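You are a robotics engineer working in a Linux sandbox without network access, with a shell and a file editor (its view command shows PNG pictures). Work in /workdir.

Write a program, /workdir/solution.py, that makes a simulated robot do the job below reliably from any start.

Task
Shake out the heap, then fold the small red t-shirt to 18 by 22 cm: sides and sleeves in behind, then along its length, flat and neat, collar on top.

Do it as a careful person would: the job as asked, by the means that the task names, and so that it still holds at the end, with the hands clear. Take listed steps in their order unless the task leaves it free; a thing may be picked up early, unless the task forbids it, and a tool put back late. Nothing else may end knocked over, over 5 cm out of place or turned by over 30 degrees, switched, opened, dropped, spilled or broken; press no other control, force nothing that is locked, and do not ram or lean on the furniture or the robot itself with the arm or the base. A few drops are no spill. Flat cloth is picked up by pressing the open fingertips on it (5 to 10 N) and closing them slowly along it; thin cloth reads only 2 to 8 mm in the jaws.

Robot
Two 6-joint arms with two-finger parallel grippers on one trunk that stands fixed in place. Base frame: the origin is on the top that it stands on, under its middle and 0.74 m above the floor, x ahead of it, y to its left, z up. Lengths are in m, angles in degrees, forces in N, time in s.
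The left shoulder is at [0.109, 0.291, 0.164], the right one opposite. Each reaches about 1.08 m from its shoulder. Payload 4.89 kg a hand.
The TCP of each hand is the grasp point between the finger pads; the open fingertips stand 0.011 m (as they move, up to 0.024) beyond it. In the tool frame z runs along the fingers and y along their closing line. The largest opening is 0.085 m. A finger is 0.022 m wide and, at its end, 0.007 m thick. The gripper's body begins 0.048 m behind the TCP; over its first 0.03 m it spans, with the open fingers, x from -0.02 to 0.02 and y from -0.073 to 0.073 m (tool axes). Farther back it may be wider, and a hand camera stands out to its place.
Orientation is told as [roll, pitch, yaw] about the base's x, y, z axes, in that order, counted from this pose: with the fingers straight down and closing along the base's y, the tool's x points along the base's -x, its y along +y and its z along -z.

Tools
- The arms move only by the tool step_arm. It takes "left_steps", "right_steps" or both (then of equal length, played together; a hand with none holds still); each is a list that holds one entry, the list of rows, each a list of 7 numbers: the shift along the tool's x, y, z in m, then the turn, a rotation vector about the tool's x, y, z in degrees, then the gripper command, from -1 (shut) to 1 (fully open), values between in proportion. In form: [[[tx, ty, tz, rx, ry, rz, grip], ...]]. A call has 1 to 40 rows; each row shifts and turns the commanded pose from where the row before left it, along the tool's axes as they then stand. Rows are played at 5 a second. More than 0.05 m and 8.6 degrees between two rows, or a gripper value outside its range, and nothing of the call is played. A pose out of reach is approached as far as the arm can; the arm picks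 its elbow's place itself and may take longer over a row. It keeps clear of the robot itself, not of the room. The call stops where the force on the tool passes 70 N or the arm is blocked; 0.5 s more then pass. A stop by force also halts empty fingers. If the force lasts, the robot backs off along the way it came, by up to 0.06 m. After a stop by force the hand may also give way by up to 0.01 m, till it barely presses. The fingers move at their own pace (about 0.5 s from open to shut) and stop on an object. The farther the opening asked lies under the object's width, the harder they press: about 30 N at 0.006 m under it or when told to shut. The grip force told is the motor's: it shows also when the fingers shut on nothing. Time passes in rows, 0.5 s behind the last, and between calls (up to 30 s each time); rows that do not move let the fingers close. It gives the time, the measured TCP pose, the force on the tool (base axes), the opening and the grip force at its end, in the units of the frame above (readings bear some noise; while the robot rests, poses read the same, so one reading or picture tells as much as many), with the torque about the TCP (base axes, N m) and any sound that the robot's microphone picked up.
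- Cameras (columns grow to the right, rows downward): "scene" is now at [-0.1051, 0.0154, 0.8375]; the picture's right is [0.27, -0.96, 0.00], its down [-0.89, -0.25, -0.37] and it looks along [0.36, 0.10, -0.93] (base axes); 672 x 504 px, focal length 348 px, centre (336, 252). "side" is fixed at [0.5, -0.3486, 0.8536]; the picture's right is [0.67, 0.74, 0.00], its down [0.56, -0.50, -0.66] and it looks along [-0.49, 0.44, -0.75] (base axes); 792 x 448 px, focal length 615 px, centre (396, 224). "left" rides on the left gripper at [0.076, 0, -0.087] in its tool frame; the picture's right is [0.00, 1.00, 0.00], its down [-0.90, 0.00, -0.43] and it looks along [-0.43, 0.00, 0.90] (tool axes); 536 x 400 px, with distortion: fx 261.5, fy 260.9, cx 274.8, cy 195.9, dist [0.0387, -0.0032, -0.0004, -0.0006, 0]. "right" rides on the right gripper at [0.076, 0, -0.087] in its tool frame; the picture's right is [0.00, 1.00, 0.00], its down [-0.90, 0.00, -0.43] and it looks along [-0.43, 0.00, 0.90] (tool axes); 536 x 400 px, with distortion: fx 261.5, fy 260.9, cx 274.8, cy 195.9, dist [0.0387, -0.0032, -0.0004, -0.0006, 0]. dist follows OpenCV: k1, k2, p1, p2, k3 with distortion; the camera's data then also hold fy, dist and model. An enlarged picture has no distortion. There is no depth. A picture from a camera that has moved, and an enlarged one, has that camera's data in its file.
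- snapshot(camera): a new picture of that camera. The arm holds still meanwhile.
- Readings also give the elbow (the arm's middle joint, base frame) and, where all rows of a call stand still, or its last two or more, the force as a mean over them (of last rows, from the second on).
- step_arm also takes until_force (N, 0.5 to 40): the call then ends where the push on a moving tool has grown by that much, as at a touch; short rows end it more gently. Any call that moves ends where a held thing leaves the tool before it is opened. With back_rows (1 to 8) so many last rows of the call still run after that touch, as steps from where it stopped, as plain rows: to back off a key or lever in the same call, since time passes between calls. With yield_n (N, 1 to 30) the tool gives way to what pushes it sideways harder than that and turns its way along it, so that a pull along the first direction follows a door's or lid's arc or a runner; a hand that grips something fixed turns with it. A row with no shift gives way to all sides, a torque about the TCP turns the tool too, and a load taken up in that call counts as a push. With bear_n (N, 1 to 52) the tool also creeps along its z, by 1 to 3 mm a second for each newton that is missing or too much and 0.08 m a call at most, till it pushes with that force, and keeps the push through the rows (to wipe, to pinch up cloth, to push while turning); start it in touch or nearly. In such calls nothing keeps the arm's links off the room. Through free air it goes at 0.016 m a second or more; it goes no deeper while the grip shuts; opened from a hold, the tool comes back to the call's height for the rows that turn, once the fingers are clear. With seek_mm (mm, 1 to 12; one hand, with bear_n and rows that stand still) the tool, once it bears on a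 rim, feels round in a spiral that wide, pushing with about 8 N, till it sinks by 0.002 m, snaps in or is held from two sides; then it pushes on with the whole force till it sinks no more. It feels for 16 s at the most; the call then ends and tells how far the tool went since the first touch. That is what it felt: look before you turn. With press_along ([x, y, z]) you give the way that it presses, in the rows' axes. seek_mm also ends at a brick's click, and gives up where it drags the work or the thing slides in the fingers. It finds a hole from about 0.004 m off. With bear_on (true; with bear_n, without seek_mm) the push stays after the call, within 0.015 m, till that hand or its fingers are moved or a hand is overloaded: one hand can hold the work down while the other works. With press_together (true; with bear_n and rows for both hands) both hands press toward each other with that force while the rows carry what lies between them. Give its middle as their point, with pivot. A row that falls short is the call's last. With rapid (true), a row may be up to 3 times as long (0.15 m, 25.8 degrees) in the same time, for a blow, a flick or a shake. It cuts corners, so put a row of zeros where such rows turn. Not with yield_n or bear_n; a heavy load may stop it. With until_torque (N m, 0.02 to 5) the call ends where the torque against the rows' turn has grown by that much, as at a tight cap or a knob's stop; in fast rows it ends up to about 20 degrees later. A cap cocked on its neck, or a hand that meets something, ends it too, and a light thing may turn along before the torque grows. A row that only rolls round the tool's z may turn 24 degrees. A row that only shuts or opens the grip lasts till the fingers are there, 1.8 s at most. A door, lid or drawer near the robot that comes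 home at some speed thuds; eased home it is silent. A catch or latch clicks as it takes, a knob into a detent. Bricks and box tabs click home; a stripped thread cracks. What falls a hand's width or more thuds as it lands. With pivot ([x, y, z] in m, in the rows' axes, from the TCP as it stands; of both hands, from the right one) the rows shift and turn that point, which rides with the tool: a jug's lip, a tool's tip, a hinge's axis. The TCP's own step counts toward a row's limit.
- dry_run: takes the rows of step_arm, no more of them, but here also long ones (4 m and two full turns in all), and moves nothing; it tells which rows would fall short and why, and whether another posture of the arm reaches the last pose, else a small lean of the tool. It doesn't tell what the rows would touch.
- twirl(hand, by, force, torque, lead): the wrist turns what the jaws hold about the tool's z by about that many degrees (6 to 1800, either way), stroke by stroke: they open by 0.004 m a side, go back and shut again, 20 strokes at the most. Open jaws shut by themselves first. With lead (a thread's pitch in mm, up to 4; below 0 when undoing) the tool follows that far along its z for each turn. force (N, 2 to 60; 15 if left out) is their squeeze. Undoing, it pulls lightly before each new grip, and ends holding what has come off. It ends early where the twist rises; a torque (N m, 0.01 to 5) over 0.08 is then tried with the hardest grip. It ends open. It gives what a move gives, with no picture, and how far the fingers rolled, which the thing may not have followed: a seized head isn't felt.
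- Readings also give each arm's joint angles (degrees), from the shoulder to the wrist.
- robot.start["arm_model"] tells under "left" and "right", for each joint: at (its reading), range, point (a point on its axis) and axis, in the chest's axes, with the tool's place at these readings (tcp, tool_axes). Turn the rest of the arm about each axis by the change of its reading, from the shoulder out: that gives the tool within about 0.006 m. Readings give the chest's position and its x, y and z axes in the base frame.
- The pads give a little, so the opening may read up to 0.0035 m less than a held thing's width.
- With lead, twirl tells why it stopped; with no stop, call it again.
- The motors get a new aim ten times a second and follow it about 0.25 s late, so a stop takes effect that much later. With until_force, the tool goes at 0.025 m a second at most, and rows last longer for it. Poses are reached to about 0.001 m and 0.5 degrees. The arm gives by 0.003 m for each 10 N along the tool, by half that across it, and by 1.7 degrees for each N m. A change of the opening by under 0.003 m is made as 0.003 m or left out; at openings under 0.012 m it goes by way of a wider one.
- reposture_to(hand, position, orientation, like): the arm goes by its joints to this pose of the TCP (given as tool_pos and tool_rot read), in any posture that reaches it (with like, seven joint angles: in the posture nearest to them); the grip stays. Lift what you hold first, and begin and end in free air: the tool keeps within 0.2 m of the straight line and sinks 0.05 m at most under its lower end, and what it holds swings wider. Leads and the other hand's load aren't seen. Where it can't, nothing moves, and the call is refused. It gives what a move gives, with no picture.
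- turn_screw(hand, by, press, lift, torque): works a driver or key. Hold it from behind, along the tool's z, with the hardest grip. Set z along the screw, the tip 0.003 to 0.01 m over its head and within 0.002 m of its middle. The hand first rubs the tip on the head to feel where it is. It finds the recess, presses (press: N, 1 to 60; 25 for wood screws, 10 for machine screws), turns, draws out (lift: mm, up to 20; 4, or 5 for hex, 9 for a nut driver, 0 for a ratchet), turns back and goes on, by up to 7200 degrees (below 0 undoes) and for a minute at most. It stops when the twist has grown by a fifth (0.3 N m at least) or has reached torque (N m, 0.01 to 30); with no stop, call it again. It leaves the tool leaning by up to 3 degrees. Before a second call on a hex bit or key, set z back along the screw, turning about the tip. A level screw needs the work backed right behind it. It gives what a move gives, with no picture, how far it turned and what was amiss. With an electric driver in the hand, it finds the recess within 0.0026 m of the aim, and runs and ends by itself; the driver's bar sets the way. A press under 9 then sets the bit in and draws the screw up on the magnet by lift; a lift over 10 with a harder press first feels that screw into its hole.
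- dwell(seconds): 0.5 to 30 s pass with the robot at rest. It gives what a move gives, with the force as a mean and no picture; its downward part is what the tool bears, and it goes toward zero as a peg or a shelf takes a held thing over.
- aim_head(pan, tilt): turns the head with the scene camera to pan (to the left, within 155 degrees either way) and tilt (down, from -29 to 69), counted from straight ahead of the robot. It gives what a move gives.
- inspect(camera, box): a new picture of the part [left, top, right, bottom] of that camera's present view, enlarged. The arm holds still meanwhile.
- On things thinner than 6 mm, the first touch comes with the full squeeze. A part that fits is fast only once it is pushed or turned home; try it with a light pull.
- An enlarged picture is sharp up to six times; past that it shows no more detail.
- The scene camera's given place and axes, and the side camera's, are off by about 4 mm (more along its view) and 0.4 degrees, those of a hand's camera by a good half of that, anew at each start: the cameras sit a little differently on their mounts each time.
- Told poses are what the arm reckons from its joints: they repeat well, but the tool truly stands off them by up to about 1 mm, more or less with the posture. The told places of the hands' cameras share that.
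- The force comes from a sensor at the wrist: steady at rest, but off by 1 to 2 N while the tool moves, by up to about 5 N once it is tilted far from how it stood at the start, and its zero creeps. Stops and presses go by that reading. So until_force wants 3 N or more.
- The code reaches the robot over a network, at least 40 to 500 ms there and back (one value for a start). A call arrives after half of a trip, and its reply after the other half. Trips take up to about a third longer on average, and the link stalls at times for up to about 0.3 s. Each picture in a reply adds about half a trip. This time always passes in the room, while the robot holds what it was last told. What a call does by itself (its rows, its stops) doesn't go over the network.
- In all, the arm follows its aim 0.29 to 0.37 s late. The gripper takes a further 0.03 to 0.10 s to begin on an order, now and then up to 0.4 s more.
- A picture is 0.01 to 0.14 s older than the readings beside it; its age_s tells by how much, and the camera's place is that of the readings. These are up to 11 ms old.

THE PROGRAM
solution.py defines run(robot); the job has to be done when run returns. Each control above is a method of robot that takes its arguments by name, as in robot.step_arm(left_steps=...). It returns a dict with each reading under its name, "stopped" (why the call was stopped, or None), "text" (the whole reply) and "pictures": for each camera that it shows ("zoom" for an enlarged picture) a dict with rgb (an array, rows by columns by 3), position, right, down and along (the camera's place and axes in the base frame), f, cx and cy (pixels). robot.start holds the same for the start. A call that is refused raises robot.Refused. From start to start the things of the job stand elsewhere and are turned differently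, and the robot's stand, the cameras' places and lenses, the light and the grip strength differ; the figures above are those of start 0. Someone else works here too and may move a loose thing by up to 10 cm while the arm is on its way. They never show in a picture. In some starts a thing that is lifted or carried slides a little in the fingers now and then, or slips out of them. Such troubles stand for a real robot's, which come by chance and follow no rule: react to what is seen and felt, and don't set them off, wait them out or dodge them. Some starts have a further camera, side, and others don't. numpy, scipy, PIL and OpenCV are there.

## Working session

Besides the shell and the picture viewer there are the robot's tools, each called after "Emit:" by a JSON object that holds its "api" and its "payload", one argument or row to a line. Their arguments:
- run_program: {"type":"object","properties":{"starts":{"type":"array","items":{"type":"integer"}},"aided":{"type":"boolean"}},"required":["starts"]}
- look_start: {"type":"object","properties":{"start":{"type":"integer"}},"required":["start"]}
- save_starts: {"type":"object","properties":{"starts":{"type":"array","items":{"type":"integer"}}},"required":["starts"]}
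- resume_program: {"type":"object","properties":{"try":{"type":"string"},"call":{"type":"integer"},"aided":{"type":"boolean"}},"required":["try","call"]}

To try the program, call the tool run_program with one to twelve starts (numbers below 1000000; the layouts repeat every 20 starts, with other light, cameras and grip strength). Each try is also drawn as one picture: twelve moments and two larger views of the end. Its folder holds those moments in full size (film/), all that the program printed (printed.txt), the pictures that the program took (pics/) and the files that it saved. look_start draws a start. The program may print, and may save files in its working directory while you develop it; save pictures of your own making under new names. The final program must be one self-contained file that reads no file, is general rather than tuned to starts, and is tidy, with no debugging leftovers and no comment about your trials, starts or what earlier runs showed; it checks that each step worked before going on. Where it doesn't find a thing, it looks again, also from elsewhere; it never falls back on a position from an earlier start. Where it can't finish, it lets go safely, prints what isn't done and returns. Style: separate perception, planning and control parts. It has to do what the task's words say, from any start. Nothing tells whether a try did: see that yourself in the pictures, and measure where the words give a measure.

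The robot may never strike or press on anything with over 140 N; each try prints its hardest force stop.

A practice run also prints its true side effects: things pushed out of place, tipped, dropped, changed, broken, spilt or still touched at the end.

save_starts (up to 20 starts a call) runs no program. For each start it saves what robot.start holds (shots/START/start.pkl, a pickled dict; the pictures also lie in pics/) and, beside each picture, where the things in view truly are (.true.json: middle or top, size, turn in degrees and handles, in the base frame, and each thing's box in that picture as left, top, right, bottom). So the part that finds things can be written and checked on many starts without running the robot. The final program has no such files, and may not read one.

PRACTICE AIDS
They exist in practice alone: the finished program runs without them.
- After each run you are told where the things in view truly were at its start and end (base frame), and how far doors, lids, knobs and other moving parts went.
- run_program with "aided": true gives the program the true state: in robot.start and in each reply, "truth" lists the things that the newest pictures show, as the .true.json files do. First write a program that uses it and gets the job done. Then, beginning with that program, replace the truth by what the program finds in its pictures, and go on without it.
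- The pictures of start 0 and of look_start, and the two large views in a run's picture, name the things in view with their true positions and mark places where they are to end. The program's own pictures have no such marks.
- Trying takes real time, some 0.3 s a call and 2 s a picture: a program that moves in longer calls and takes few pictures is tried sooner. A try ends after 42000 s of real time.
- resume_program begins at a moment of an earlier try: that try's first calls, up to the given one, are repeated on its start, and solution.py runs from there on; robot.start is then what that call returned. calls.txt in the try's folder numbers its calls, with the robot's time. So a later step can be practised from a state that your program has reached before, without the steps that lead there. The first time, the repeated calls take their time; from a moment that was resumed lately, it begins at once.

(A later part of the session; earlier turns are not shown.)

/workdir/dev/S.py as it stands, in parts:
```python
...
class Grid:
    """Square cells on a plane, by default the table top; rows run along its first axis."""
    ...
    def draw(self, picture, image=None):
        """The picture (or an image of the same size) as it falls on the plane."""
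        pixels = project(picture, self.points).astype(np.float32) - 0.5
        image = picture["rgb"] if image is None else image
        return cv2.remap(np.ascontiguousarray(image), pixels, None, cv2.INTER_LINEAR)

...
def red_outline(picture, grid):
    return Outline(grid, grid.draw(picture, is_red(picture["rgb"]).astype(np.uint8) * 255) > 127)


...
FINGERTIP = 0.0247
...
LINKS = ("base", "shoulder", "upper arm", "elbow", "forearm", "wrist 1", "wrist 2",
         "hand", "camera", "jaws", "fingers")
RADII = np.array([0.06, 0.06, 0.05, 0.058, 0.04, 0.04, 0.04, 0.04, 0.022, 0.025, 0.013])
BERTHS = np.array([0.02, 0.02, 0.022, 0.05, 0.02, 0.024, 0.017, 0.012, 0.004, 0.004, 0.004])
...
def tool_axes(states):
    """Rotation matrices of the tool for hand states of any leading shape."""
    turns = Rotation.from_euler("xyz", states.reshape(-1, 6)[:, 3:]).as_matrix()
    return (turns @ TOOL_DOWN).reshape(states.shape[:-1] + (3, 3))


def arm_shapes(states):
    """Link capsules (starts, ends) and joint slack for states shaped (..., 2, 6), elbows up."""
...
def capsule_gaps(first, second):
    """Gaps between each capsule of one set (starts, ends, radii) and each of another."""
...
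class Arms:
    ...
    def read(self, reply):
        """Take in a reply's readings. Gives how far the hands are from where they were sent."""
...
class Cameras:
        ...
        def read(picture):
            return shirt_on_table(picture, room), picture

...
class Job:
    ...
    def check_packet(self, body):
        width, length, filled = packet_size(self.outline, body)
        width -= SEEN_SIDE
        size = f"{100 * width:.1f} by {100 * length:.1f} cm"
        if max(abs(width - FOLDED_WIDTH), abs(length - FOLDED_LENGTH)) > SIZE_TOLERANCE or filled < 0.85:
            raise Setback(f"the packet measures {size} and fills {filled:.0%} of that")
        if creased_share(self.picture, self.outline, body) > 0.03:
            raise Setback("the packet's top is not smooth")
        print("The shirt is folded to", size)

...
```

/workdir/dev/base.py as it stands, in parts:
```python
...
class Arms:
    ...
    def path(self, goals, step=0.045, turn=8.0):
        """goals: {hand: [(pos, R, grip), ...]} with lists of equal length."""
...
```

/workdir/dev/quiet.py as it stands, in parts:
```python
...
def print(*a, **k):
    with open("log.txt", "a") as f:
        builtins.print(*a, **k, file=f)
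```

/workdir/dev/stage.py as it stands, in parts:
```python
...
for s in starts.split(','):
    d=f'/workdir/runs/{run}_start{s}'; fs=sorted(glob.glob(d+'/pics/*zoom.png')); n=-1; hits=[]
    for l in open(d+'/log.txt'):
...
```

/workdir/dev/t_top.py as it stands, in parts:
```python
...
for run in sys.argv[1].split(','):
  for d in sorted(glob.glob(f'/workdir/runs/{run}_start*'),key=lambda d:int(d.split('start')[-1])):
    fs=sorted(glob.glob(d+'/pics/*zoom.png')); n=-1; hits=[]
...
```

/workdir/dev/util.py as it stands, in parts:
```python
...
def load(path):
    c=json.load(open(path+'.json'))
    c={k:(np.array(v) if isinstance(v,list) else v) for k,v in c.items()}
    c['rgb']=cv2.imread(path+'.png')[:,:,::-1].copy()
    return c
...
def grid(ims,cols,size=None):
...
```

View /workdir/dev/v.jpg

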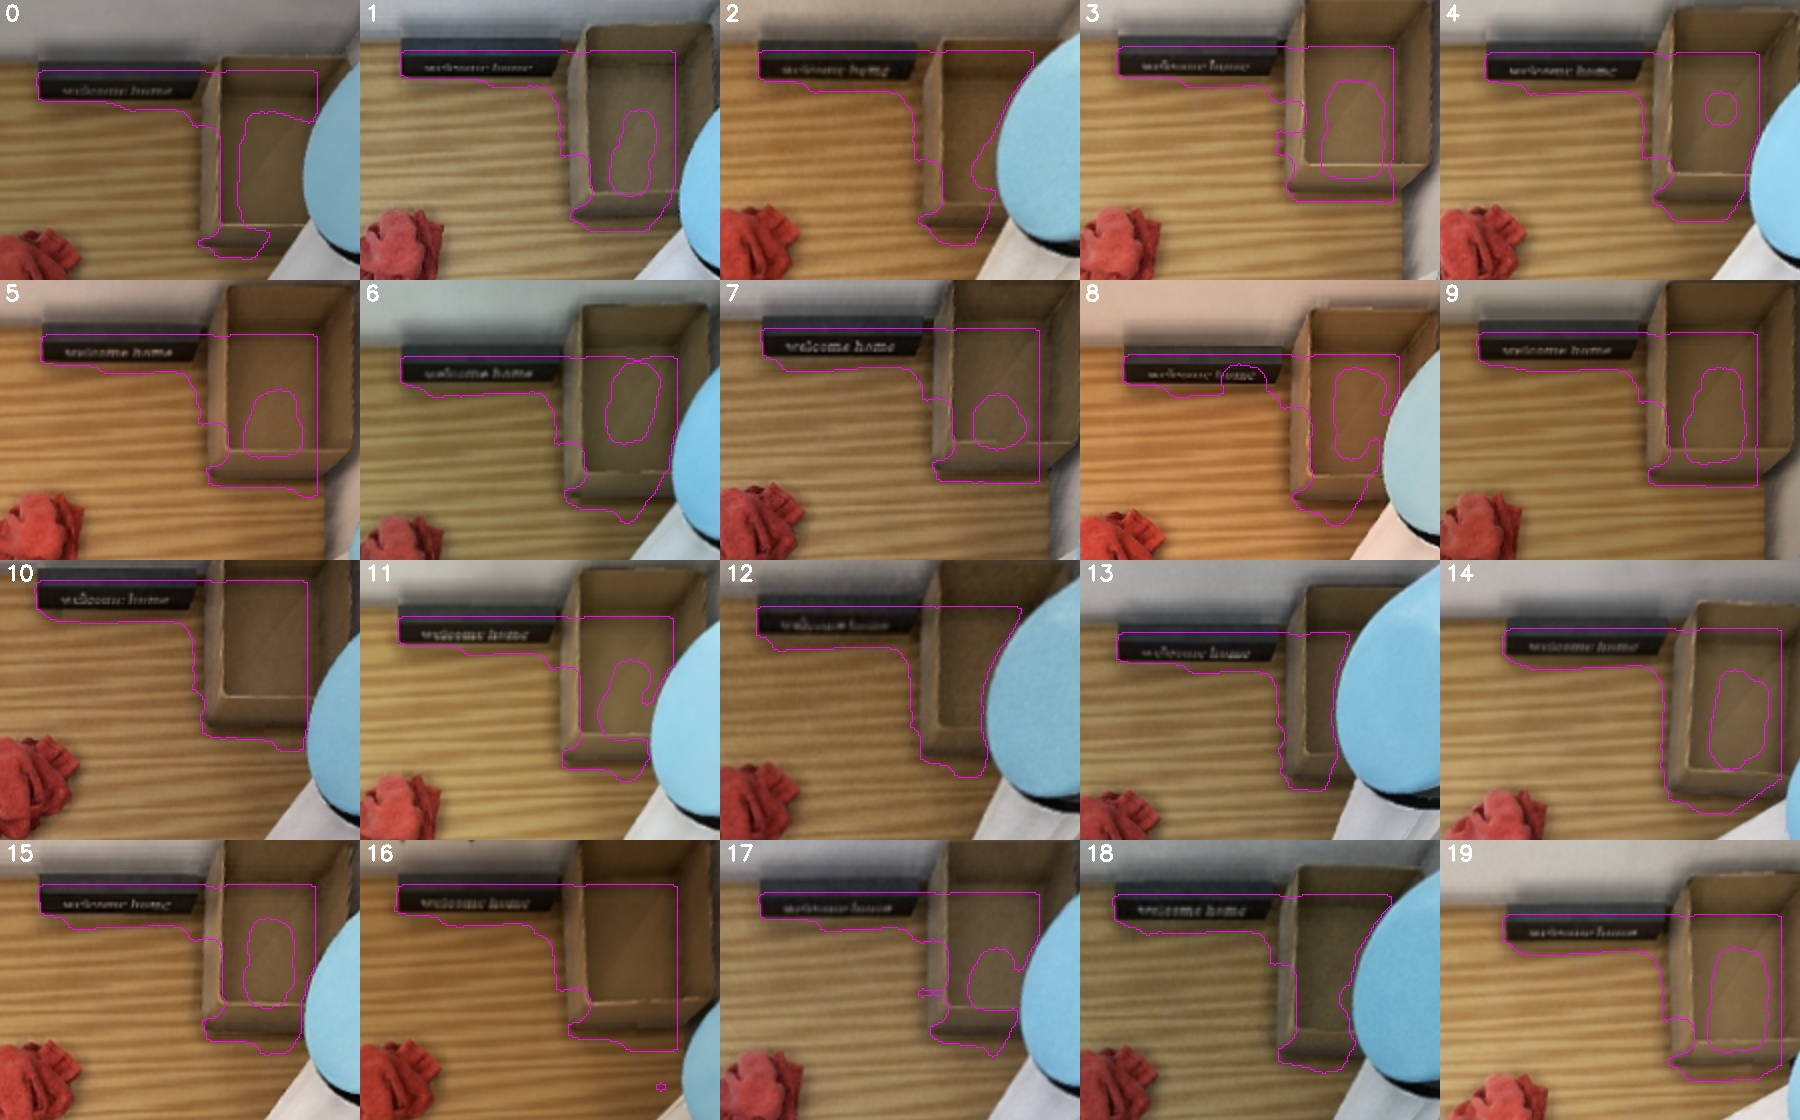

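```bash
cd /workdir; cat dev/t_dry.py | head -60; cat dev/e3.py | head -50; grep -l "would meet" runs/*/log.txt runs/*/printed.txt; cat > dev/t_blk.py <<'E'
import sys; sys.path.insert(0,'/workdir/dev')
from S import *
def st(l,r):
    s=np.array([np.r_[l[:3],np.radians(l[3:])],np.r_[r[:3],np.radians(r[3:])]]); s[:,:3]+=FINGERTIP*tool_axes(s)[:,:,2]; return s
def show(s):
    a,b,_=arm_shapes(s)
    g=capsule_gaps((a[0],b[0],RADII),(a[1],b[1],RADII))
    c=g-BERTHS[:,None]-BERTHS
    o=np.argsort(g.ravel())[:4]
    print([(LINKS[i//11],LINKS[i%11],round(g.ravel()[i],3),round(c.ravel()[i],3)) for i in o])
show(st([0.1929, -0.2048, 0.0319,0.0, -0.2, 42.1],[0.5103, -0.2041, 0.0311,1.1, 2.6, 149.9]))
show(st([0.1929, -0.2051, 0.0576,0.0, -0.1, 42.1],[0.5098, -0.2043, 0.0797,1.2, 2.6, 149.9]))
show(st([0.193, -0.2048, 0.0628,0.0, -0.1, 42.1],[0.5101, -0.2045, 0.104,1.2, 2.6, 149.9]))
show(st([0.4921, 0.1201, 0.0671,0.2, -1.7, -4.6],[0.1575, 0.2058, 0.0501,0.0, 2.4, -55.2]))
show(st([0.4915, 0.1207, 0.0254,0.3, -1.7, -4.6],[0.1567, 0.207, 0.0246,0.1, 2.4, -55.2]))
show(st([0.4896, 0.1216, 0.0485,0.0, -1.5, -4.6],[0.1564, 0.206, 0.043,-0.2, 2.4, -55.2]))
show(st([0.4896, 0.1214, 0.1029,1.0, -2.4, -4.6],[0.1566, 0.2059, 0.0704,-0.6, 2.7, -55.2]))
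E
python3 dev/t_blk.py
```

```text
import pickle, glob, numpy as np, collections, re, sys
sys.path.insert(0,'dev')
from S import *
D=[]
for f in glob.glob('runs/008_start*/dry.pkl'): D+=pickle.load(open(f,'rb'))
print(len(D))
c=collections.Counter(re.sub(r'[-\d.]+','#',t) for _,_,t in D)
for k,v in c.most_common(12): print(v,k[:400].replace('\n',' | '))
ok=[];bad=[];body=[]
for st,g,t in D:
    rows=re.findall(r'fall short: row ([\d, ]+) \(',t)
    if t.startswith('every'): ok.append((st,g))
    elif all(r.strip()=='3' for r in rows):
        (bad if 'other arm' in t else body).append((st,g,t))
print(len(ok),len(bad),len(body))
def amin(g):
    i,j=np.unravel_index(g.argmin(),g.shape); return LINKS[i],LINKS[j],round(float(g.min()),3)
by=collections.defaultdict(lambda:[[],[]])
for st,g in ok:
    a,b,m=amin(g); by[tuple(sorted((a,b)))][0].append(m)
for st,g,t in bad:
    a,b,m=amin(g); by[tuple(sorted((a,b)))][1].append(m)
for k,(o,b) in sorted(by.items(),key=lambda kv:-len(kv[1][0])):
    print(k,'ok',len(o),'min',sorted(o)[:5],'bad',len(b),sorted(b)[::-1][:8])
print()
for st,g,t in body[:30]:
    a,b,s=arm_shapes(st)
    arm=0 if t.startswith('left') else 1
    gm=capsule_gaps((a[arm],b[arm],RADII),MAST)
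    gs=capsule_gaps((a[arm,:3],b[arm,:3],RADII[:3]),(a[arm,5:],b[arm,5:],RADII[5:]))
    print(arm,st[arm,:3].round(2),np.degrees(st[arm,3:]).round(),'mast',LINKS[gm[2:].min(1).argmin()+2],gm[2:].min(1).argmin(),gm[2:].min(0).round(3),'self',gs.min().round(3),re.findall(r'short by [\d.]+ m and [\d.]+',t))
M=np.array([0.02,0.02,0.022,0.04,0.015,0.02,0.012,0.012,0.004,0.004,0.004])
mm=M[:,None]+M
print('=== bad spare', sorted([(round(float((g-mm)[1:,1:].min()),3),amin(g-mm)[:2]) for st,g,t in bad])[::-1][:8])
print('ok passing',np.mean([(g-mm)[1:,1:].min()>0 for st,g in ok]))

def run(robot):
    A = Arms(robot)
    for pan, tilt in ((-45, 45), (-90, 45), (60, 45), (0, 60)):
        robot.aim_head(pan=pan, tilt=tilt)
        robot.snapshot(camera="scene")
    A.move(left=[([0.42, 0.25, 0.3], rot(), 0)], right=[([0.42, -0.15, 0.3], rot(), 0)])
    def dry(name, **goals):
        args = {h + "_steps": [A.rows(h, [(np.array(p, float), R, 0) for p, R in P])] for h, P in goals.items()}
        try:
            r = robot.dry_run(**args)
            print(name, "|", r["text"].replace("\n", " / "), [k for k in r if k != "text"])
        except robot.Refused as e:
            print(name, "refused", e)
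    D = rot()
    for p in [(0.11, 0.17), (0.11, 0.2), (0.11, 0.23), (0.14, 0.23), (0.27, 0.27), (0.27, 0.32), (0.12, 0.0), (0.16, 0.0)]:
        dry("L%s" % (p,), left=[((*p, 0.15), D), ((*p, 0.025), D)])
    for dx in (0.10, 0.12, 0.14, 0.16):
        for y in (0.27, -0.17):
            a, b = 0.345 - dx / 2, 0.345 + dx / 2
            dry("Lnear %s %s" % (dx, y), left=[((a, y + .2, 0.2), D), ((a, y, 0.2), D), ((a, y, 0.025), D)], right=[((b, y - .2, 0.2), rot(yaw=90)), ((b, y, 0.2), rot(yaw=179)), ((b, y, 0.025), rot(yaw=179))])
            dry("Rnear %s %s" % (dx, y), right=[((a, min(y, 0), 0.2), D), ((a, y, 0.2), D), ((a, y, 0.025), D)], left=[((b, y + .2, 0.2), rot(yaw=-90)), ((b, y, 0.2), rot(yaw=-179)), ((b, y, 0.025), rot(yaw=-179))])
    for yaw, nm in ((90, "Lnear"), (-90, "Rnear")):
        xl, xr = (0.2, 0.49) if yaw > 0 else (0.49, 0.2)
        P = [(0.1, 0.5), (0.25, 0.5), (0.25, 0.42), (0.1, 0.27), (-0.14, 0.04)]
        dry("lay " + nm, left=[((xl, y, z), rot(yaw=yaw)) for y, z in P], right=[((xr, y, z), rot(yaw=yaw)) for y, z in P])
runs/007_start13/log.txt
runs/007_start5/log.txt
runs/009_start0/log.txt
runs/009_start10/log.txt
runs/010_start0/log.txt
runs/010_start11/log.txt
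runs/010_start6/log.txt
runs/015_start2/log.txt
runs/015_start4/log.txt
runs/005_start0/printed.txt
[('camera', 'shoulder', np.float64(0.031), np.float64(0.007)), ('camera', 'upper arm', np.float64(0.042), np.float64(0.016)), ('hand', 'upper arm', np.float64(0.044), np.float64(0.01)), ('wrist 2', 'upper arm', np.float64(0.049), np.float64(0.01))]
[('camera', 'shoulder', np.float64(0.026), np.float64(0.002)), ('camera', 'upper arm', np.float64(0.036), np.float64(0.01)), ('hand', 'upper arm', np.float64(0.055), np.float64(0.021)), ('wrist 2', 'upper arm', np.float64(0.058), np.float64(0.019))]
[('camera', 'shoulder', np.float64(0.025), np.float64(0.001)), ('camera', 'upper arm', np.float64(0.035), np.float64(0.009)), ('hand', 'upper arm', np.float64(0.061), np.float64(0.027)), ('wrist 2', 'upper arm', np.float64(0.064), np.float64(0.025))]
[('shoulder', 'camera', np.float64(0.026), np.float64(0.002)), ('upper arm', 'camera', np.float64(0.036), np.float64(0.01)), ('upper arm', 'hand', np.float64(0.043), np.float64(0.009)), ('upper arm', 'wrist 2', np.float64(0.045), np.float64(0.006))]
[('shoulder', 'camera', np.float64(0.031), np.float64(0.007)), ('upper arm', 'hand', np.float64(0.035), np.float64(0.001)), ('upper arm', 'wrist 2', np.float64(0.039), np.float64(-0.0)), ('upper arm', 'camera', np.float64(0.042), np.float64(0.016))]
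[('shoulder', 'camera', np.float64(0.026), np.float64(0.002)), ('upper arm', 'camera', np.float64(0.036), np.float64(0.01)), ('upper arm', 'hand', np.float64(0.038), np.float64(0.004)), ('upper arm', 'wrist 2', np.float64(0.041), np.float64(0.002))]
[('shoulder', 'camera', np.float64(0.026), np.float64(0.002)), ('upper arm', 'camera', np.float64(0.033), np.float64(0.007)), ('upper arm', 'hand', np.float64(0.053), np.float64(0.019)), ('upper arm', 'wrist 2', np.float64(0.054), np.float64(0.015))]
```

```bash
cd /workdir; cat > dev/t_blk.py <<'E'
import sys,glob,re; sys.path.insert(0,'/workdir/dev')
from S import *
def st(l,r):
    s=np.array([np.r_[l[:3],np.radians(l[3:])],np.r_[r[:3],np.radians(r[3:])]]); s[:,:3]+=FINGERTIP*tool_axes(s)[:,:,2]; return s
def show(s):
    a,b,_=arm_shapes(s)
    g=capsule_gaps((a[0],b[0],RADII),(a[1],b[1],RADII))
    c=g-BERTHS[:,None]-BERTHS
    o=np.argsort(c.ravel())[:3]
    return [(LINKS[i//11],LINKS[i%11],round(float(g.ravel()[i]),3),round(float(c.ravel()[i]),3)) for i in o]
def nums(l): return np.array([float(v) for v in re.findall(r'-?\d+\.\d+',l)[:6]])
for f in sorted(glob.glob('/workdir/runs/*/log.txt')):
    L=open(f).read().split('\n'); n=0
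    for i,l in enumerate(L):
        if 'TEXT' in l and 'out of reach' in l:
            n+=1
            if n>3: break
            print(f.split('/')[-2],L[i-3][:30],re.findall(r"(\w+) hand out",l),re.findall(r'\(row [^)]*\)',l)[0][:110],show(st(nums(L[i-2]),nums(L[i-1]))))
E
python3 dev/t_blk.py; python3 dev/t_dry.py | tail -40 | cut -c1-250
```

```text
007_start13 #58 step_arm 11 {} real 89 clo ['right'] (row 11: the arm would meet the other arm; short by 0.014 m and 4.0 degrees) [('wrist 1', 'wrist 2', 0.034, -0.007), ('wrist 1', 'wrist 1', 0.042, -0.006), ('forearm', 'wrist 2', 0.034, -0.003)]
007_start13 #62 step_arm 21 {} real 19 clo ['left'] (row 2: the arm would meet the other arm; short by 0.014 m and 0.0 degrees) [('wrist 1', 'wrist 2', 0.03, -0.011), ('wrist 1', 'wrist 1', 0.038, -0.01), ('forearm', 'wrist 2', 0.03, -0.007)]
007_start5 #30 step_arm 38 {} real 190 cl ['right'] (row 14: the arm would meet the other arm; short by 0.014 m and 4.0 degrees) [('elbow', 'camera', 0.044, -0.01), ('elbow', 'hand', 0.081, 0.019), ('upper arm', 'camera', 0.055, 0.029)]
009_start0 #45 step_arm 34 {} real 218 cl ['left'] (row 34: the arm would meet the other arm; short by 0.009 m and 0.0 degrees) [('wrist 2', 'wrist 1', 0.033, -0.008), ('wrist 1', 'wrist 1', 0.042, -0.006), ('wrist 2', 'forearm', 0.034, -0.003)]
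009_start10 #62 step_arm 19 {} real 43 clo ['left', 'right'] (row 8: the arm would meet the other arm; short by 0.026 m and 2.0 degrees) [('wrist 2', 'hand', 0.02, -0.009), ('wrist 1', 'hand', 0.03, -0.006), ('wrist 2', 'wrist 2', 0.029, -0.005)]
010_start0 #70 step_arm 15 {} real 20 clo ['right'] (row 1: the arm would meet the robot's body; short by 0.014 m and 2.0 degrees) [('camera', 'hand', 0.171, 0.155), ('camera', 'wrist 2', 0.182, 0.161), ('wrist 2', 'wrist 2', 0.22, 0.186)]
010_start11 #95 step_arm 21 {} real 20 clo ['left'] (row 3: the arm would meet the other arm; short by 0.004 m and 0.0 degrees) [('wrist 1', 'wrist 2', 0.036, -0.005), ('wrist 1', 'wrist 1', 0.046, -0.002), ('forearm', 'wrist 2', 0.036, -0.001)]
010_start6 #83 step_arm 16 {} real 21 clo ['right'] (row 1: the arm would meet the robot's body; short by 0.017 m and 3.0 degrees) [('hand', 'camera', 0.177, 0.161), ('wrist 2', 'wrist 2', 0.206, 0.172), ('jaws', 'camera', 0.18, 0.172)]
015_start2 #61 step_arm 22 {} real 9 cloc ['left'] (row 2: the arm would meet the other arm; short by 0.023 m and 0.0 degrees) [('camera', 'shoulder', 0.026, 0.002), ('camera', 'upper arm', 0.036, 0.01), ('wrist 2', 'upper arm', 0.058, 0.019)]
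015_start2 #62 step_arm 21 {} real 3 cloc ['left'] (row 1: the arm would meet the other arm; short by 0.022 m and 0.0 degrees) [('camera', 'shoulder', 0.026, 0.002), ('camera', 'upper arm', 0.036, 0.01), ('wrist 2', 'upper arm', 0.061, 0.022)]
015_start2 #63 step_arm 21 {} real 2 cloc ['left'] (row 1: the arm would meet the other arm; short by 0.021 m and 0.0 degrees) [('camera', 'shoulder', 0.026, 0.002), ('camera', 'upper arm', 0.036, 0.01), ('wrist 2', 'upper arm', 0.063, 0.024)]
015_start4 #38 step_arm 3 {} real 4 clock ['left'] (row 3: the arm would meet the other arm; short by 0.018 m and 0.0 degrees) [('shoulder', 'camera', 0.026, 0.002), ('upper arm', 'wrist 2', 0.045, 0.006), ('upper arm', 'hand', 0.043, 0.009)]
015_start4 #41 step_arm 23 {} real 67 clo ['right'] (row 1: the arm would meet the other arm; short by 0.005 m and 0.0 degrees) [('shoulder', 'camera', 0.026, 0.002), ('upper arm', 'wrist 2', 0.041, 0.002), ('upper arm', 'hand', 0.038, 0.004)]
015_start4 #44 step_arm 20 {} real 22 clo ['right'] (row 1: the arm would meet the other arm; short by 0.017 m and 1.0 degrees) [('shoulder', 'camera', 0.026, 0.002), ('upper arm', 'wrist 2', 0.047, 0.008), ('upper arm', 'camera', 0.036, 0.01)]
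8 right hand would fall short: row # (row #: the arm would meet the other arm; short by # m and # degrees; another posture of the arm reaches the last pose)
8 left hand would fall short: row #, # (row #: the arm would meet the other arm; short by # m and # degrees; another posture of the arm reaches the last pose) | right hand would fall short: row # (row #: the arm would meet the other arm; short by # m
7 right hand would fall short: row #, # (row #: the arm would meet the other arm; short by # m and # degrees; another posture of the arm reaches the last pose)
6 left hand would fall short: row # (row #: the arm would meet the other arm; short by # m and # degrees; another posture of the arm reaches the last pose) | right hand would fall short: row #, # (row #: the arm would meet the other arm; short by # m
5 left hand would fall short: row #, # (row #: the arm would meet the robot's body; short by # m and # degrees; another posture of the arm reaches the last pose)
5 left hand would fall short: row #, # (row #: the arm would meet the other arm; short by # m and # degrees; another posture of the arm reaches the last pose) | right hand would fall short: row #, # (row #: the arm would meet the other arm; short by 
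4 left hand would fall short: row #, # (row #: the arm would meet the other arm; short by # m and # degrees; another posture of the arm reaches the last pose) | right hand would fall short: row # (row #: the arm would meet the other arm; short by # m
4 right hand would fall short: row # (row #: the arm would meet the robot's body; short by # m and # degrees; another posture of the arm reaches the last pose)
896 72 0
('wrist 2', 'wrist 2') ok 195 min [0.002, 0.002, 0.002, 0.002, 0.004] bad 3 [0.015, 0.007, 0.005]
('jaws', 'jaws') ok 166 min [0.0, 0.001, 0.002, 0.002, 0.003] bad 0 []
('hand', 'wrist 2') ok 126 min [0.001, 0.001, 0.001, 0.003, 0.003] bad 18 [0.019, 0.019, 0.017, 0.014, 0.01, 0.009, 0.009, 0.007]
('camera', 'jaws') ok 116 min [0.0, 0.002, 0.003, 0.004, 0.005] bad 0 []
('camera', 'hand') ok 66 min [0.003, 0.004, 0.004, 0.005, 0.007] bad 0 []
('wrist 1', 'wrist 2') ok 39 min [0.0, 0.001, 0.01, 0.01, 0.01] bad 27 [0.025, 0.024, 0.022, 0.022, 0.021, 0.021, 0.02, 0.019]
('camera', 'camera') ok 38 min [0.002, 0.002, 0.006, 0.008, 0.009] bad 0 []
('hand', 'jaws') ok 37 min [0.001, 0.004, 0.007, 0.008, 0.008] bad 0 []
('hand', 'upper arm') ok 16 min [0.012, 0.019, 0.019, 0.021, 0.023] bad 4 [0.026, 0.01, 0.007, 0.002]
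('hand', 'hand') ok 15 min [0.002, 0.009, 0.01, 0.01, 0.013] bad 0 []
('camera', 'wrist 2') ok 14 min [0.01, 0.016, 0.02, 0.026, 0.028] bad 0 []
('elbow', 'wrist 2') ok 13 min [0.016, 0.026, 0.035, 0.037, 0.04] bad 0 []
('elbow', 'hand') ok 12 min [0.012, 0.037, 0.037, 0.038, 0.041] bad 10 [0.047, 0.037, 0.037, 0.03, 0.02, 0.013, 0.008, 0.008]
('jaws', 'wrist 2') ok 9 min [0.006, 0.023, 0.03, 0.036, 0.047] bad 1 [0.044]
('upper arm', 'wrist 2') ok 7 min [0.001, 0.005, 0.023, 0.035, 0.038] bad 1 [0.018]
('camera', 'upper arm') ok 5 min [0.029, 0.029, 0.043, 0.056, 0.059] bad 1 [0.02]
('forearm', 'hand') ok 4 min [0.027, 0.035, 0.045, 0.056] bad 1 [0.004]
('camera', 'elbow') ok 4 min [0.034, 0.037, 0.043, 0.051] bad 3 [0.038, 0.035, 0.008]
('jaws', 'shoulder') ok 3 min [0.037, 0.05, 0.059] bad 1 [0.008]
('fingers', 'jaws') ok 3 min [0.041, 0.048, 0.053] bad 0 []
('forearm', 'wrist 2') ok 2 min [0.015, 0.059] bad 0 []
('camera', 'shoulder') ok 2 min [0.036, 0.038] bad 0 []
('jaws', 'upper arm') ok 1 min [0.032] bad 0 []
('hand', 'shoulder') ok 1 min [0.058] bad 0 []
('fingers', 'shoulder') ok 1 min [0.054] bad 0 []
('elbow', 'jaws') ok 1 min [0.052] bad 0 []
('forearm', 'wrist 1') ok 0 min [] bad 1 [0.007]
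('hand', 'wrist 1') ok 0 min [] bad 1 [0.015]

=== bad spare [(0.014, ('camera', 'elbow')), (-0.005, ('hand', 'wrist 1')), (-0.005, ('hand', 'elbow')), (-0.006, ('elbow', 'camera')), (-0.007, ('wrist 2', 'wrist 1')), (-0.007, ('wrist 1', 'wrist 2')), (-0.008, ('wrist 1', 'wrist 2')), (-0.008, ('w
ok passing 0.7254464285714286
```

```bash
cd /workdir; cat dev/pz.py; cat dev/sizes.py; cat dev/v14.py; cat dev/v13.py; python3 dev/sizes.py 013; python3 dev/sizes.py 014; python3 dev/sizes.py 015
```

```text
import sys,glob,re,ast
for d in sorted(glob.glob(f'/workdir/runs/{sys.argv[1]}_start*'),key=lambda d:int(d.split('start')[-1])):
    L=open(d+'/log.txt').read().split('\n'); out=[]
    g=lambda t:(ast.literal_eval(re.findall(r'\[.*?\]',t)[0])[2],ast.literal_eval(re.findall(r'\[.*?\]',t)[2])[2],float(t.split(' w ')[1].split()[0]))
    for k,l in enumerate(L):
        if "'bear_n'" in l and l.startswith('#'):
            j=max(j for j in range(k) if L[j].startswith('      l '))
            out.append(' '.join('z%4.1f>%4.1f F%2.0f>%2.0f w%.1f,'%(1000*g(L[j+a])[0]-24.7,1000*g(L[k+1+a])[0]-24.7,g(L[j+a])[1],g(L[k+1+a])[1],1000*g(L[k+1+a])[2]) for a in (0,1)))
    print('%2s'%d.split('start')[-1],' | '.join(out[-int(sys.argv[2]):]))
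import sys,glob,ast,numpy as np,cv2
for d in sorted(glob.glob(f'/workdir/runs/{sys.argv[1]}_start*'),key=lambda d:int(d.split('start')[-1])):
    L=open(d+'/log.txt').read().split('\n'); T=[ast.literal_eval(l[9:]) for l in L if l.startswith('   TRUTH')]; t=T[-1]; c=np.array(t['corners'])[:,:2]
    e=np.linalg.norm(c-np.roll(c,1,0),axis=1); u=np.abs((c-np.roll(c,1,0))[:,0])>0.1
    print(d.split('start')[-1],'widths',e[u].round(3),'lengths',e[~u].round(3),'rect',np.sort(cv2.minAreaRect(c.astype(np.float32))[1]).round(3),'top',t['top_z'],'open',t['lies_open'],'cz',t['centre'][2],'neck z',t['neck'][2],[l[12:36] for l in L if l.startswith('packet')][-1:])

def variant(i):
    global WIPE, PAUSE, SLIDE, SIDE_OPENING, SIDE_INSET, LENGTH_INSET, LENGTH_OPENING, MOST_LIFTS
    V = {0: (1, 0, 0, .034, 0, .018, .04),
         2: (1, 0, 0.5, .034, .003, .018, .04),
         7: (1, 0, 1, .03, .007, .02, .032),
         10: (1, 0, 0, .034, 0, .022, .04),
         12: (0, 7, 0, .034, 0, .018, .04),
         13: (0, 7, 1, .034, .003, .018, .04),
         15: (0, 3, 0.5, .034, 0, .016, .034),
         16: (1, 7, 1, .026, .005, .018, .028),
         18: (0, 0, 1, .03, .007, .022, .034),
         14: (1, 0, 0.5, .034, .003, .022, .04),
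         17: (0, 7, 0, .028, 0, .018, .032),
         19: (1, 0, 1, .034, 0, .016, .04)}.get(i, (1, 0, 0, .034, 0, .018, .04))
    print("variant", i, V)
    WIPE, PAUSE, SLIDE, SIDE_OPENING, SIDE_INSET, LENGTH_INSET, LENGTH_OPENING = V
    MOST_LIFTS = 4
_wrap("creased_share", lambda r, *a: round(float(r), 4))
_check = Job.check_packet
def check_packet(s, body):
    try:
        _check(s, body)
    except Setback as e:
        print("CHECK FAILED", e)
    c = s.outline.centre
    s.cameras.enlarged([[*(c + [a, b]), 0] for a in (-.15, .15) for b in (-.17, .17)])
Job.check_packet = check_packet

def variant(i):
    global LAY_EARLY, LAY_REST, LAY_SWEEP, SIDE_TILT, SIDE_SWEEP, FOLD_SLACK
    # early, rest, lay sweep, side tilt, side sweep, slack
    V = {0: (0.4, 0.007, 0.04, 0, 0.03, (0, 0)),
         1: (0.55, 0.007, 0.04, 0, 0.03, (1, 0)),
         2: (0.55, 0.010, 0.04, 0, 0.03, (1, 1)),
         3: (0.4, 0.010, 0.04, 25, 0.03, (1, 0)),
         4: (0.65, 0.007, 0.04, 25, 0.03, (1, 1)),
         5: (0.4, 0.005, 0.04, 0, 0.045, (1, 1)),
         6: (0.55, 0.005, 0.04, 0, 0.045, (1, 0)),
         7: (0.4, 0.007, 0.055, 0, 0.015, (1, 0)),
         8: (0.55, 0.007, 0.055, 25, 0.015, (0, 0)),
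         9: (0.65, 0.007, 0.03, 0, 0.03, (0, 0)),
         10: (0.4, 0.005, 0.03, 25, 0.045, (1, 0.5)),
         11: (0.55, 0.007, 0.04, 0, 0.015, (1, 0.5))}[i % 12]
    print("variant", i, V)
    LAY_EARLY, LAY_REST, LAY_SWEEP, SIDE_TILT, SIDE_SWEEP, FOLD_SLACK = V
    SIDE_TILT = math.radians(SIDE_TILT)
0 widths [0.171 0.185] lengths [0.21  0.209] rect [0.185 0.21 ] top 0.043 open 0.28 cz 0.014 neck z 0.024 ['[0.2054, 0.2192, 0.9559]']
1 widths [0.166 0.175] lengths [0.209 0.212] rect [0.175 0.212] top 0.037 open 0.26 cz 0.014 neck z 0.021 ['[0.1918, 0.2167, 0.9331]']
2 widths [0.183 0.187] lengths [0.216 0.209] rect [0.187 0.216] top 0.047 open 0.29 cz 0.015 neck z 0.011 ['[0.2188, 0.2166, 0.9429]']
3 widths [0.17  0.177] lengths [0.21  0.214] rect [0.177 0.214] top 0.037 open 0.27 cz 0.014 neck z 0.009 ['[0.1882, 0.2199, 0.9692]']
4 widths [0.172 0.188] lengths [0.219 0.208] rect [0.188 0.219] top 0.039 open 0.29 cz 0.014 neck z 0.017 ['[0.2007, 0.2224, 0.9256]']
5 widths [0.179 0.188] lengths [0.217 0.214] rect [0.188 0.217] top 0.044 open 0.28 cz 0.014 neck z 0.01 ['[0.2092, 0.2243, 0.9427]']
6 widths [0.175 0.188] lengths [0.214 0.213] rect [0.188 0.214] top 0.039 open 0.28 cz 0.014 neck z 0.014 ['[0.1974, 0.2207, 0.9612]']
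7 widths [0.177 0.178] lengths [0.205 0.203] rect [0.178 0.208] top 0.048 open 0.27 cz 0.015 neck z 0.01 ['[0.204, 0.2122, 0.9531] ']
8 widths [0.177 0.185] lengths [0.212 0.209] rect [0.185 0.212] top 0.047 open 0.29 cz 0.015 neck z 0.028 ['[0.2082, 0.2221, 0.9311]']
9 widths [0.163 0.165] lengths [0.198 0.205] rect [0.165 0.206] top 0.037 open 0.24 cz 0.014 neck z 0.017 ['[0.1847, 0.2163, 0.9251]']
10 widths [0.172 0.186] lengths [0.221 0.221] rect [0.186 0.227] top 0.052 open 0.31 cz 0.015 neck z 0.015 ['[0.2079, 0.2351, 0.9189]']
11 widths [0.184 0.18 ] lengths [0.202 0.204] rect [0.184 0.204] top 0.042 open 0.27 cz 0.015 neck z 0.006 ['[0.1867, 0.216, 0.9656] ']
0 widths [0.172 0.176] lengths [0.204 0.206] rect [0.176 0.206] top 0.041 open 0.26 cz 0.015 neck z 0.008 ['[0.1962, 0.2152, 0.9147]']
2 widths [0.177 0.182] lengths [0.215 0.215] rect [0.182 0.215] top 0.034 open 0.28 cz 0.013 neck z 0.009 ['[0.1934, 0.2241, 0.9696]']
7 widths [0.163 0.179] lengths [0.212 0.211] rect [0.179 0.211] top 0.04 open 0.27 cz 0.014 neck z 0.016 ['[0.2064, 0.2194, 0.9363]']
10 widths [0.178 0.179] lengths [0.203 0.197] rect [0.179 0.203] top 0.037 open 0.26 cz 0.014 neck z 0.007 ['[0.2016, 0.2179, 0.9394]']
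12 widths [0.176 0.187] lengths [0.212 0.198] rect [0.187 0.212] top 0.053 open 0.28 cz 0.014 neck z 0.017 ['[0.2145, 0.2175, 0.9282]']
13 widths [0.183 0.175] lengths [0.205 0.208] rect [0.183 0.208] top 0.036 open 0.26 cz 0.013 neck z 0.015 ['[0.1919, 0.2143, 0.9673]']
14 widths [0.178 0.176] lengths [0.204 0.203] rect [0.178 0.205] top 0.044 open 0.26 cz 0.014 neck z 0.018 ['[0.1935, 0.2085, 0.9807]']
15 widths [0.178 0.176] lengths [0.227 0.229] rect [0.178 0.23 ] top 0.041 open 0.29 cz 0.014 neck z 0.009 ['[0.1978, 0.2359, 0.97] c']
16 widths [0.177 0.173] lengths [0.217 0.211] rect [0.177 0.217] top 0.047 open 0.27 cz 0.015 neck z 0.023 ['[0.1905, 0.2232, 0.9698]']
17 widths [0.166 0.188] lengths [0.205 0.21 ] rect [0.188 0.21 ] top 0.049 open 0.27 cz 0.014 neck z 0.024 ['[0.1995, 0.2144, 0.9501]']
18 widths [0.171 0.176] lengths [0.216 0.218] rect [0.176 0.218] top 0.043 open 0.27 cz 0.014 neck z 0.013 ['[0.1929, 0.2205, 0.9418]']
19 widths [0.181 0.176] lengths [0.219 0.227] rect [0.181 0.231] top 0.04 open 0.29 cz 0.013 neck z 0.01 ['[0.1948, 0.2335, 0.9445]']
0 widths [0.169 0.183] lengths [0.206 0.203] rect [0.183 0.205] top 0.041 open 0.26 cz 0.014 neck z 0.018 ['[0.1978, 0.2195, 0.9199]']
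1 widths [0.167 0.174] lengths [0.221 0.219] rect [0.174 0.225] top 0.041 open 0.28 cz 0.013 neck z 0.009 ['[0.1916, 0.2229, 0.9526]']
2 widths [] lengths [0.026 0.294 0.095 0.351] rect [0.083 0.351] top 0.544 open 0.14 cz 0.383 neck z 0.525 []
3 widths [0.183 0.173] lengths [0.201 0.204] rect [0.183 0.204] top 0.053 open 0.27 cz 0.016 neck z 0.031 ['[0.2075, 0.213, 0.9249] ']
4 widths [0.278 0.245 0.223 0.244] lengths [] rect [0.245 0.296] top 0.065 open 0.51 cz 0.013 neck z 0.006 []
5 widths [0.18  0.177] lengths [0.212 0.223] rect [0.18  0.223] top 0.043 open 0.28 cz 0.013 neck z 0.025 ['[0.1965, 0.228, 0.9371] ']
7 widths [0.164 0.173] lengths [0.203 0.21 ] rect [0.173 0.21 ] top 0.041 open 0.25 cz 0.014 neck z 0.023 ['[0.1882, 0.2199, 0.9317]']
8 widths [0.176 0.187] lengths [0.212 0.211] rect [0.187 0.212] top 0.057 open 0.28 cz 0.014 neck z 0.032 ['[0.1995, 0.2216, 0.9491]']
10 widths [0.175 0.176] lengths [0.213 0.219] rect [0.176 0.226] top 0.045 open 0.28 cz 0.014 neck z 0.021 ['[0.1998, 0.2229, 0.9286]']
12 widths [0.171 0.181] lengths [0.206 0.211] rect [0.181 0.211] top 0.048 open 0.28 cz 0.015 neck z 0.033 ['[0.1956, 0.2263, 0.9399]']
13 widths [0.203 0.401] lengths [0.347 0.094] rect [0.203 0.397] top 0.05 open 0.35 cz 0.016 neck z 0.003 ['[0.2043, 0.2363, 0.9008]']
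15 widths [0.177 0.164] lengths [0.218 0.218] rect [0.177 0.218] top 0.044 open 0.28 cz 0.015 neck z 0.019 ['[0.1951, 0.2266, 0.9534]']
```

```bash
cd /workdir; cat dev/stage.py; cat > dev/finals.py <<'E'
import sys,glob,ast,re; sys.path.insert(0,'/workdir/dev')
from S import *; import util
ims=[]
for run in sys.argv[1].split(','):
  for d in sorted(glob.glob(f'/workdir/runs/{run}_start*'),key=lambda d:int(d.split('start')[-1])):
    fs=sorted(glob.glob(d+'/pics/*zoom.png'),key=lambda f:int(f.split('/')[-1].split('_')[0]))
    try: L=open(d+'/log.txt').read()
    except: L=open(d+'/printed.txt').read()
    if 'packet' not in L and 'folded to' not in L: continue
    p=util.load(fs[-1][:-4])
    try: o=red_outline(p,Grid((0,-0.5),(0.7,0.5),0.002))
    except Setback: continue
    c=o.centre; res=float(sys.argv[3]) if len(sys.argv)>3 else 0.001
    g=Grid(c-[0.13,0.15],c+[0.13-res/2,0.15-res/2],res,origin=(0,0,0.02))
    im=g.draw(p)[::-1,::-1,::-1].copy()
    im=np.clip(im*(200/np.percentile(im[...,2][im[...,2]>1.8*im[...,1].astype(float)],95)),0,255).astype(np.uint8)
    cv2.putText(im,d.split('/')[-1].replace('_start','/'),(3,16),0,0.55,(255,255,255),2); ims.append(im)
cv2.imwrite('/workdir/dev/v.jpg',util.grid(ims,int(sys.argv[2])),[1,92])
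E
python3 dev/finals.py 013,014,015 6
```

```text
import sys,glob,re; sys.path.insert(0,'/workdir/dev')
from util import *
# stage.py run starts pattern idx cols res box : top views of the looks whose log line matches the pattern
run,starts,pat,idx,cols=sys.argv[1:6]; res=float(sys.argv[6]); box=eval(sys.argv[7]); ims=[]
for s in starts.split(','):
    d=f'/workdir/runs/{run}_start{s}'; fs=sorted(glob.glob(d+'/pics/*zoom.png')); n=-1; hits=[]
    for l in open(d+'/log.txt'):
        if re.match(r'#\d+ inspect',l): n+=1
        if re.match(pat,l): hits.append(n)
    for i in (range(len(hits)) if idx=='all' else map(int,idx.split(','))):
        if not -len(hits)<=i<len(hits): ims.append(np.zeros((10,10,3),np.uint8)); continue
        f=fs[hits[i]]; im=top(load(f[:-4]),*box,res,0.004)
        g=im.astype(float); m=((g[...,1]<0.56*g[...,2])&(g[...,1]-g[...,0]<0.27*(g[...,2]-g[...,0]))&(g[...,2]>35))
        im=np.clip(im*(180/np.median(g[...,2][m])),0,255).astype(np.uint8)
        for x in np.arange(0.1,0.65,0.05):
            for y in np.arange(-0.25,0.4,0.05): cv2.circle(im,(int((box[3]-y)/res),int((box[1]-x)/res)),1,(255,255,255),-1)
        cv2.putText(im,f'{s}:{f.split("/")[-1][:3]}',(5,20),0,0.6,(0,255,0),2); ims.append(im)
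h,w=max(i.shape[0] for i in ims),max(i.shape[1] for i in ims)
cv2.imwrite('/workdir/dev/v.jpg',grid(ims,int(cols),(w,h)),[1,90])
```

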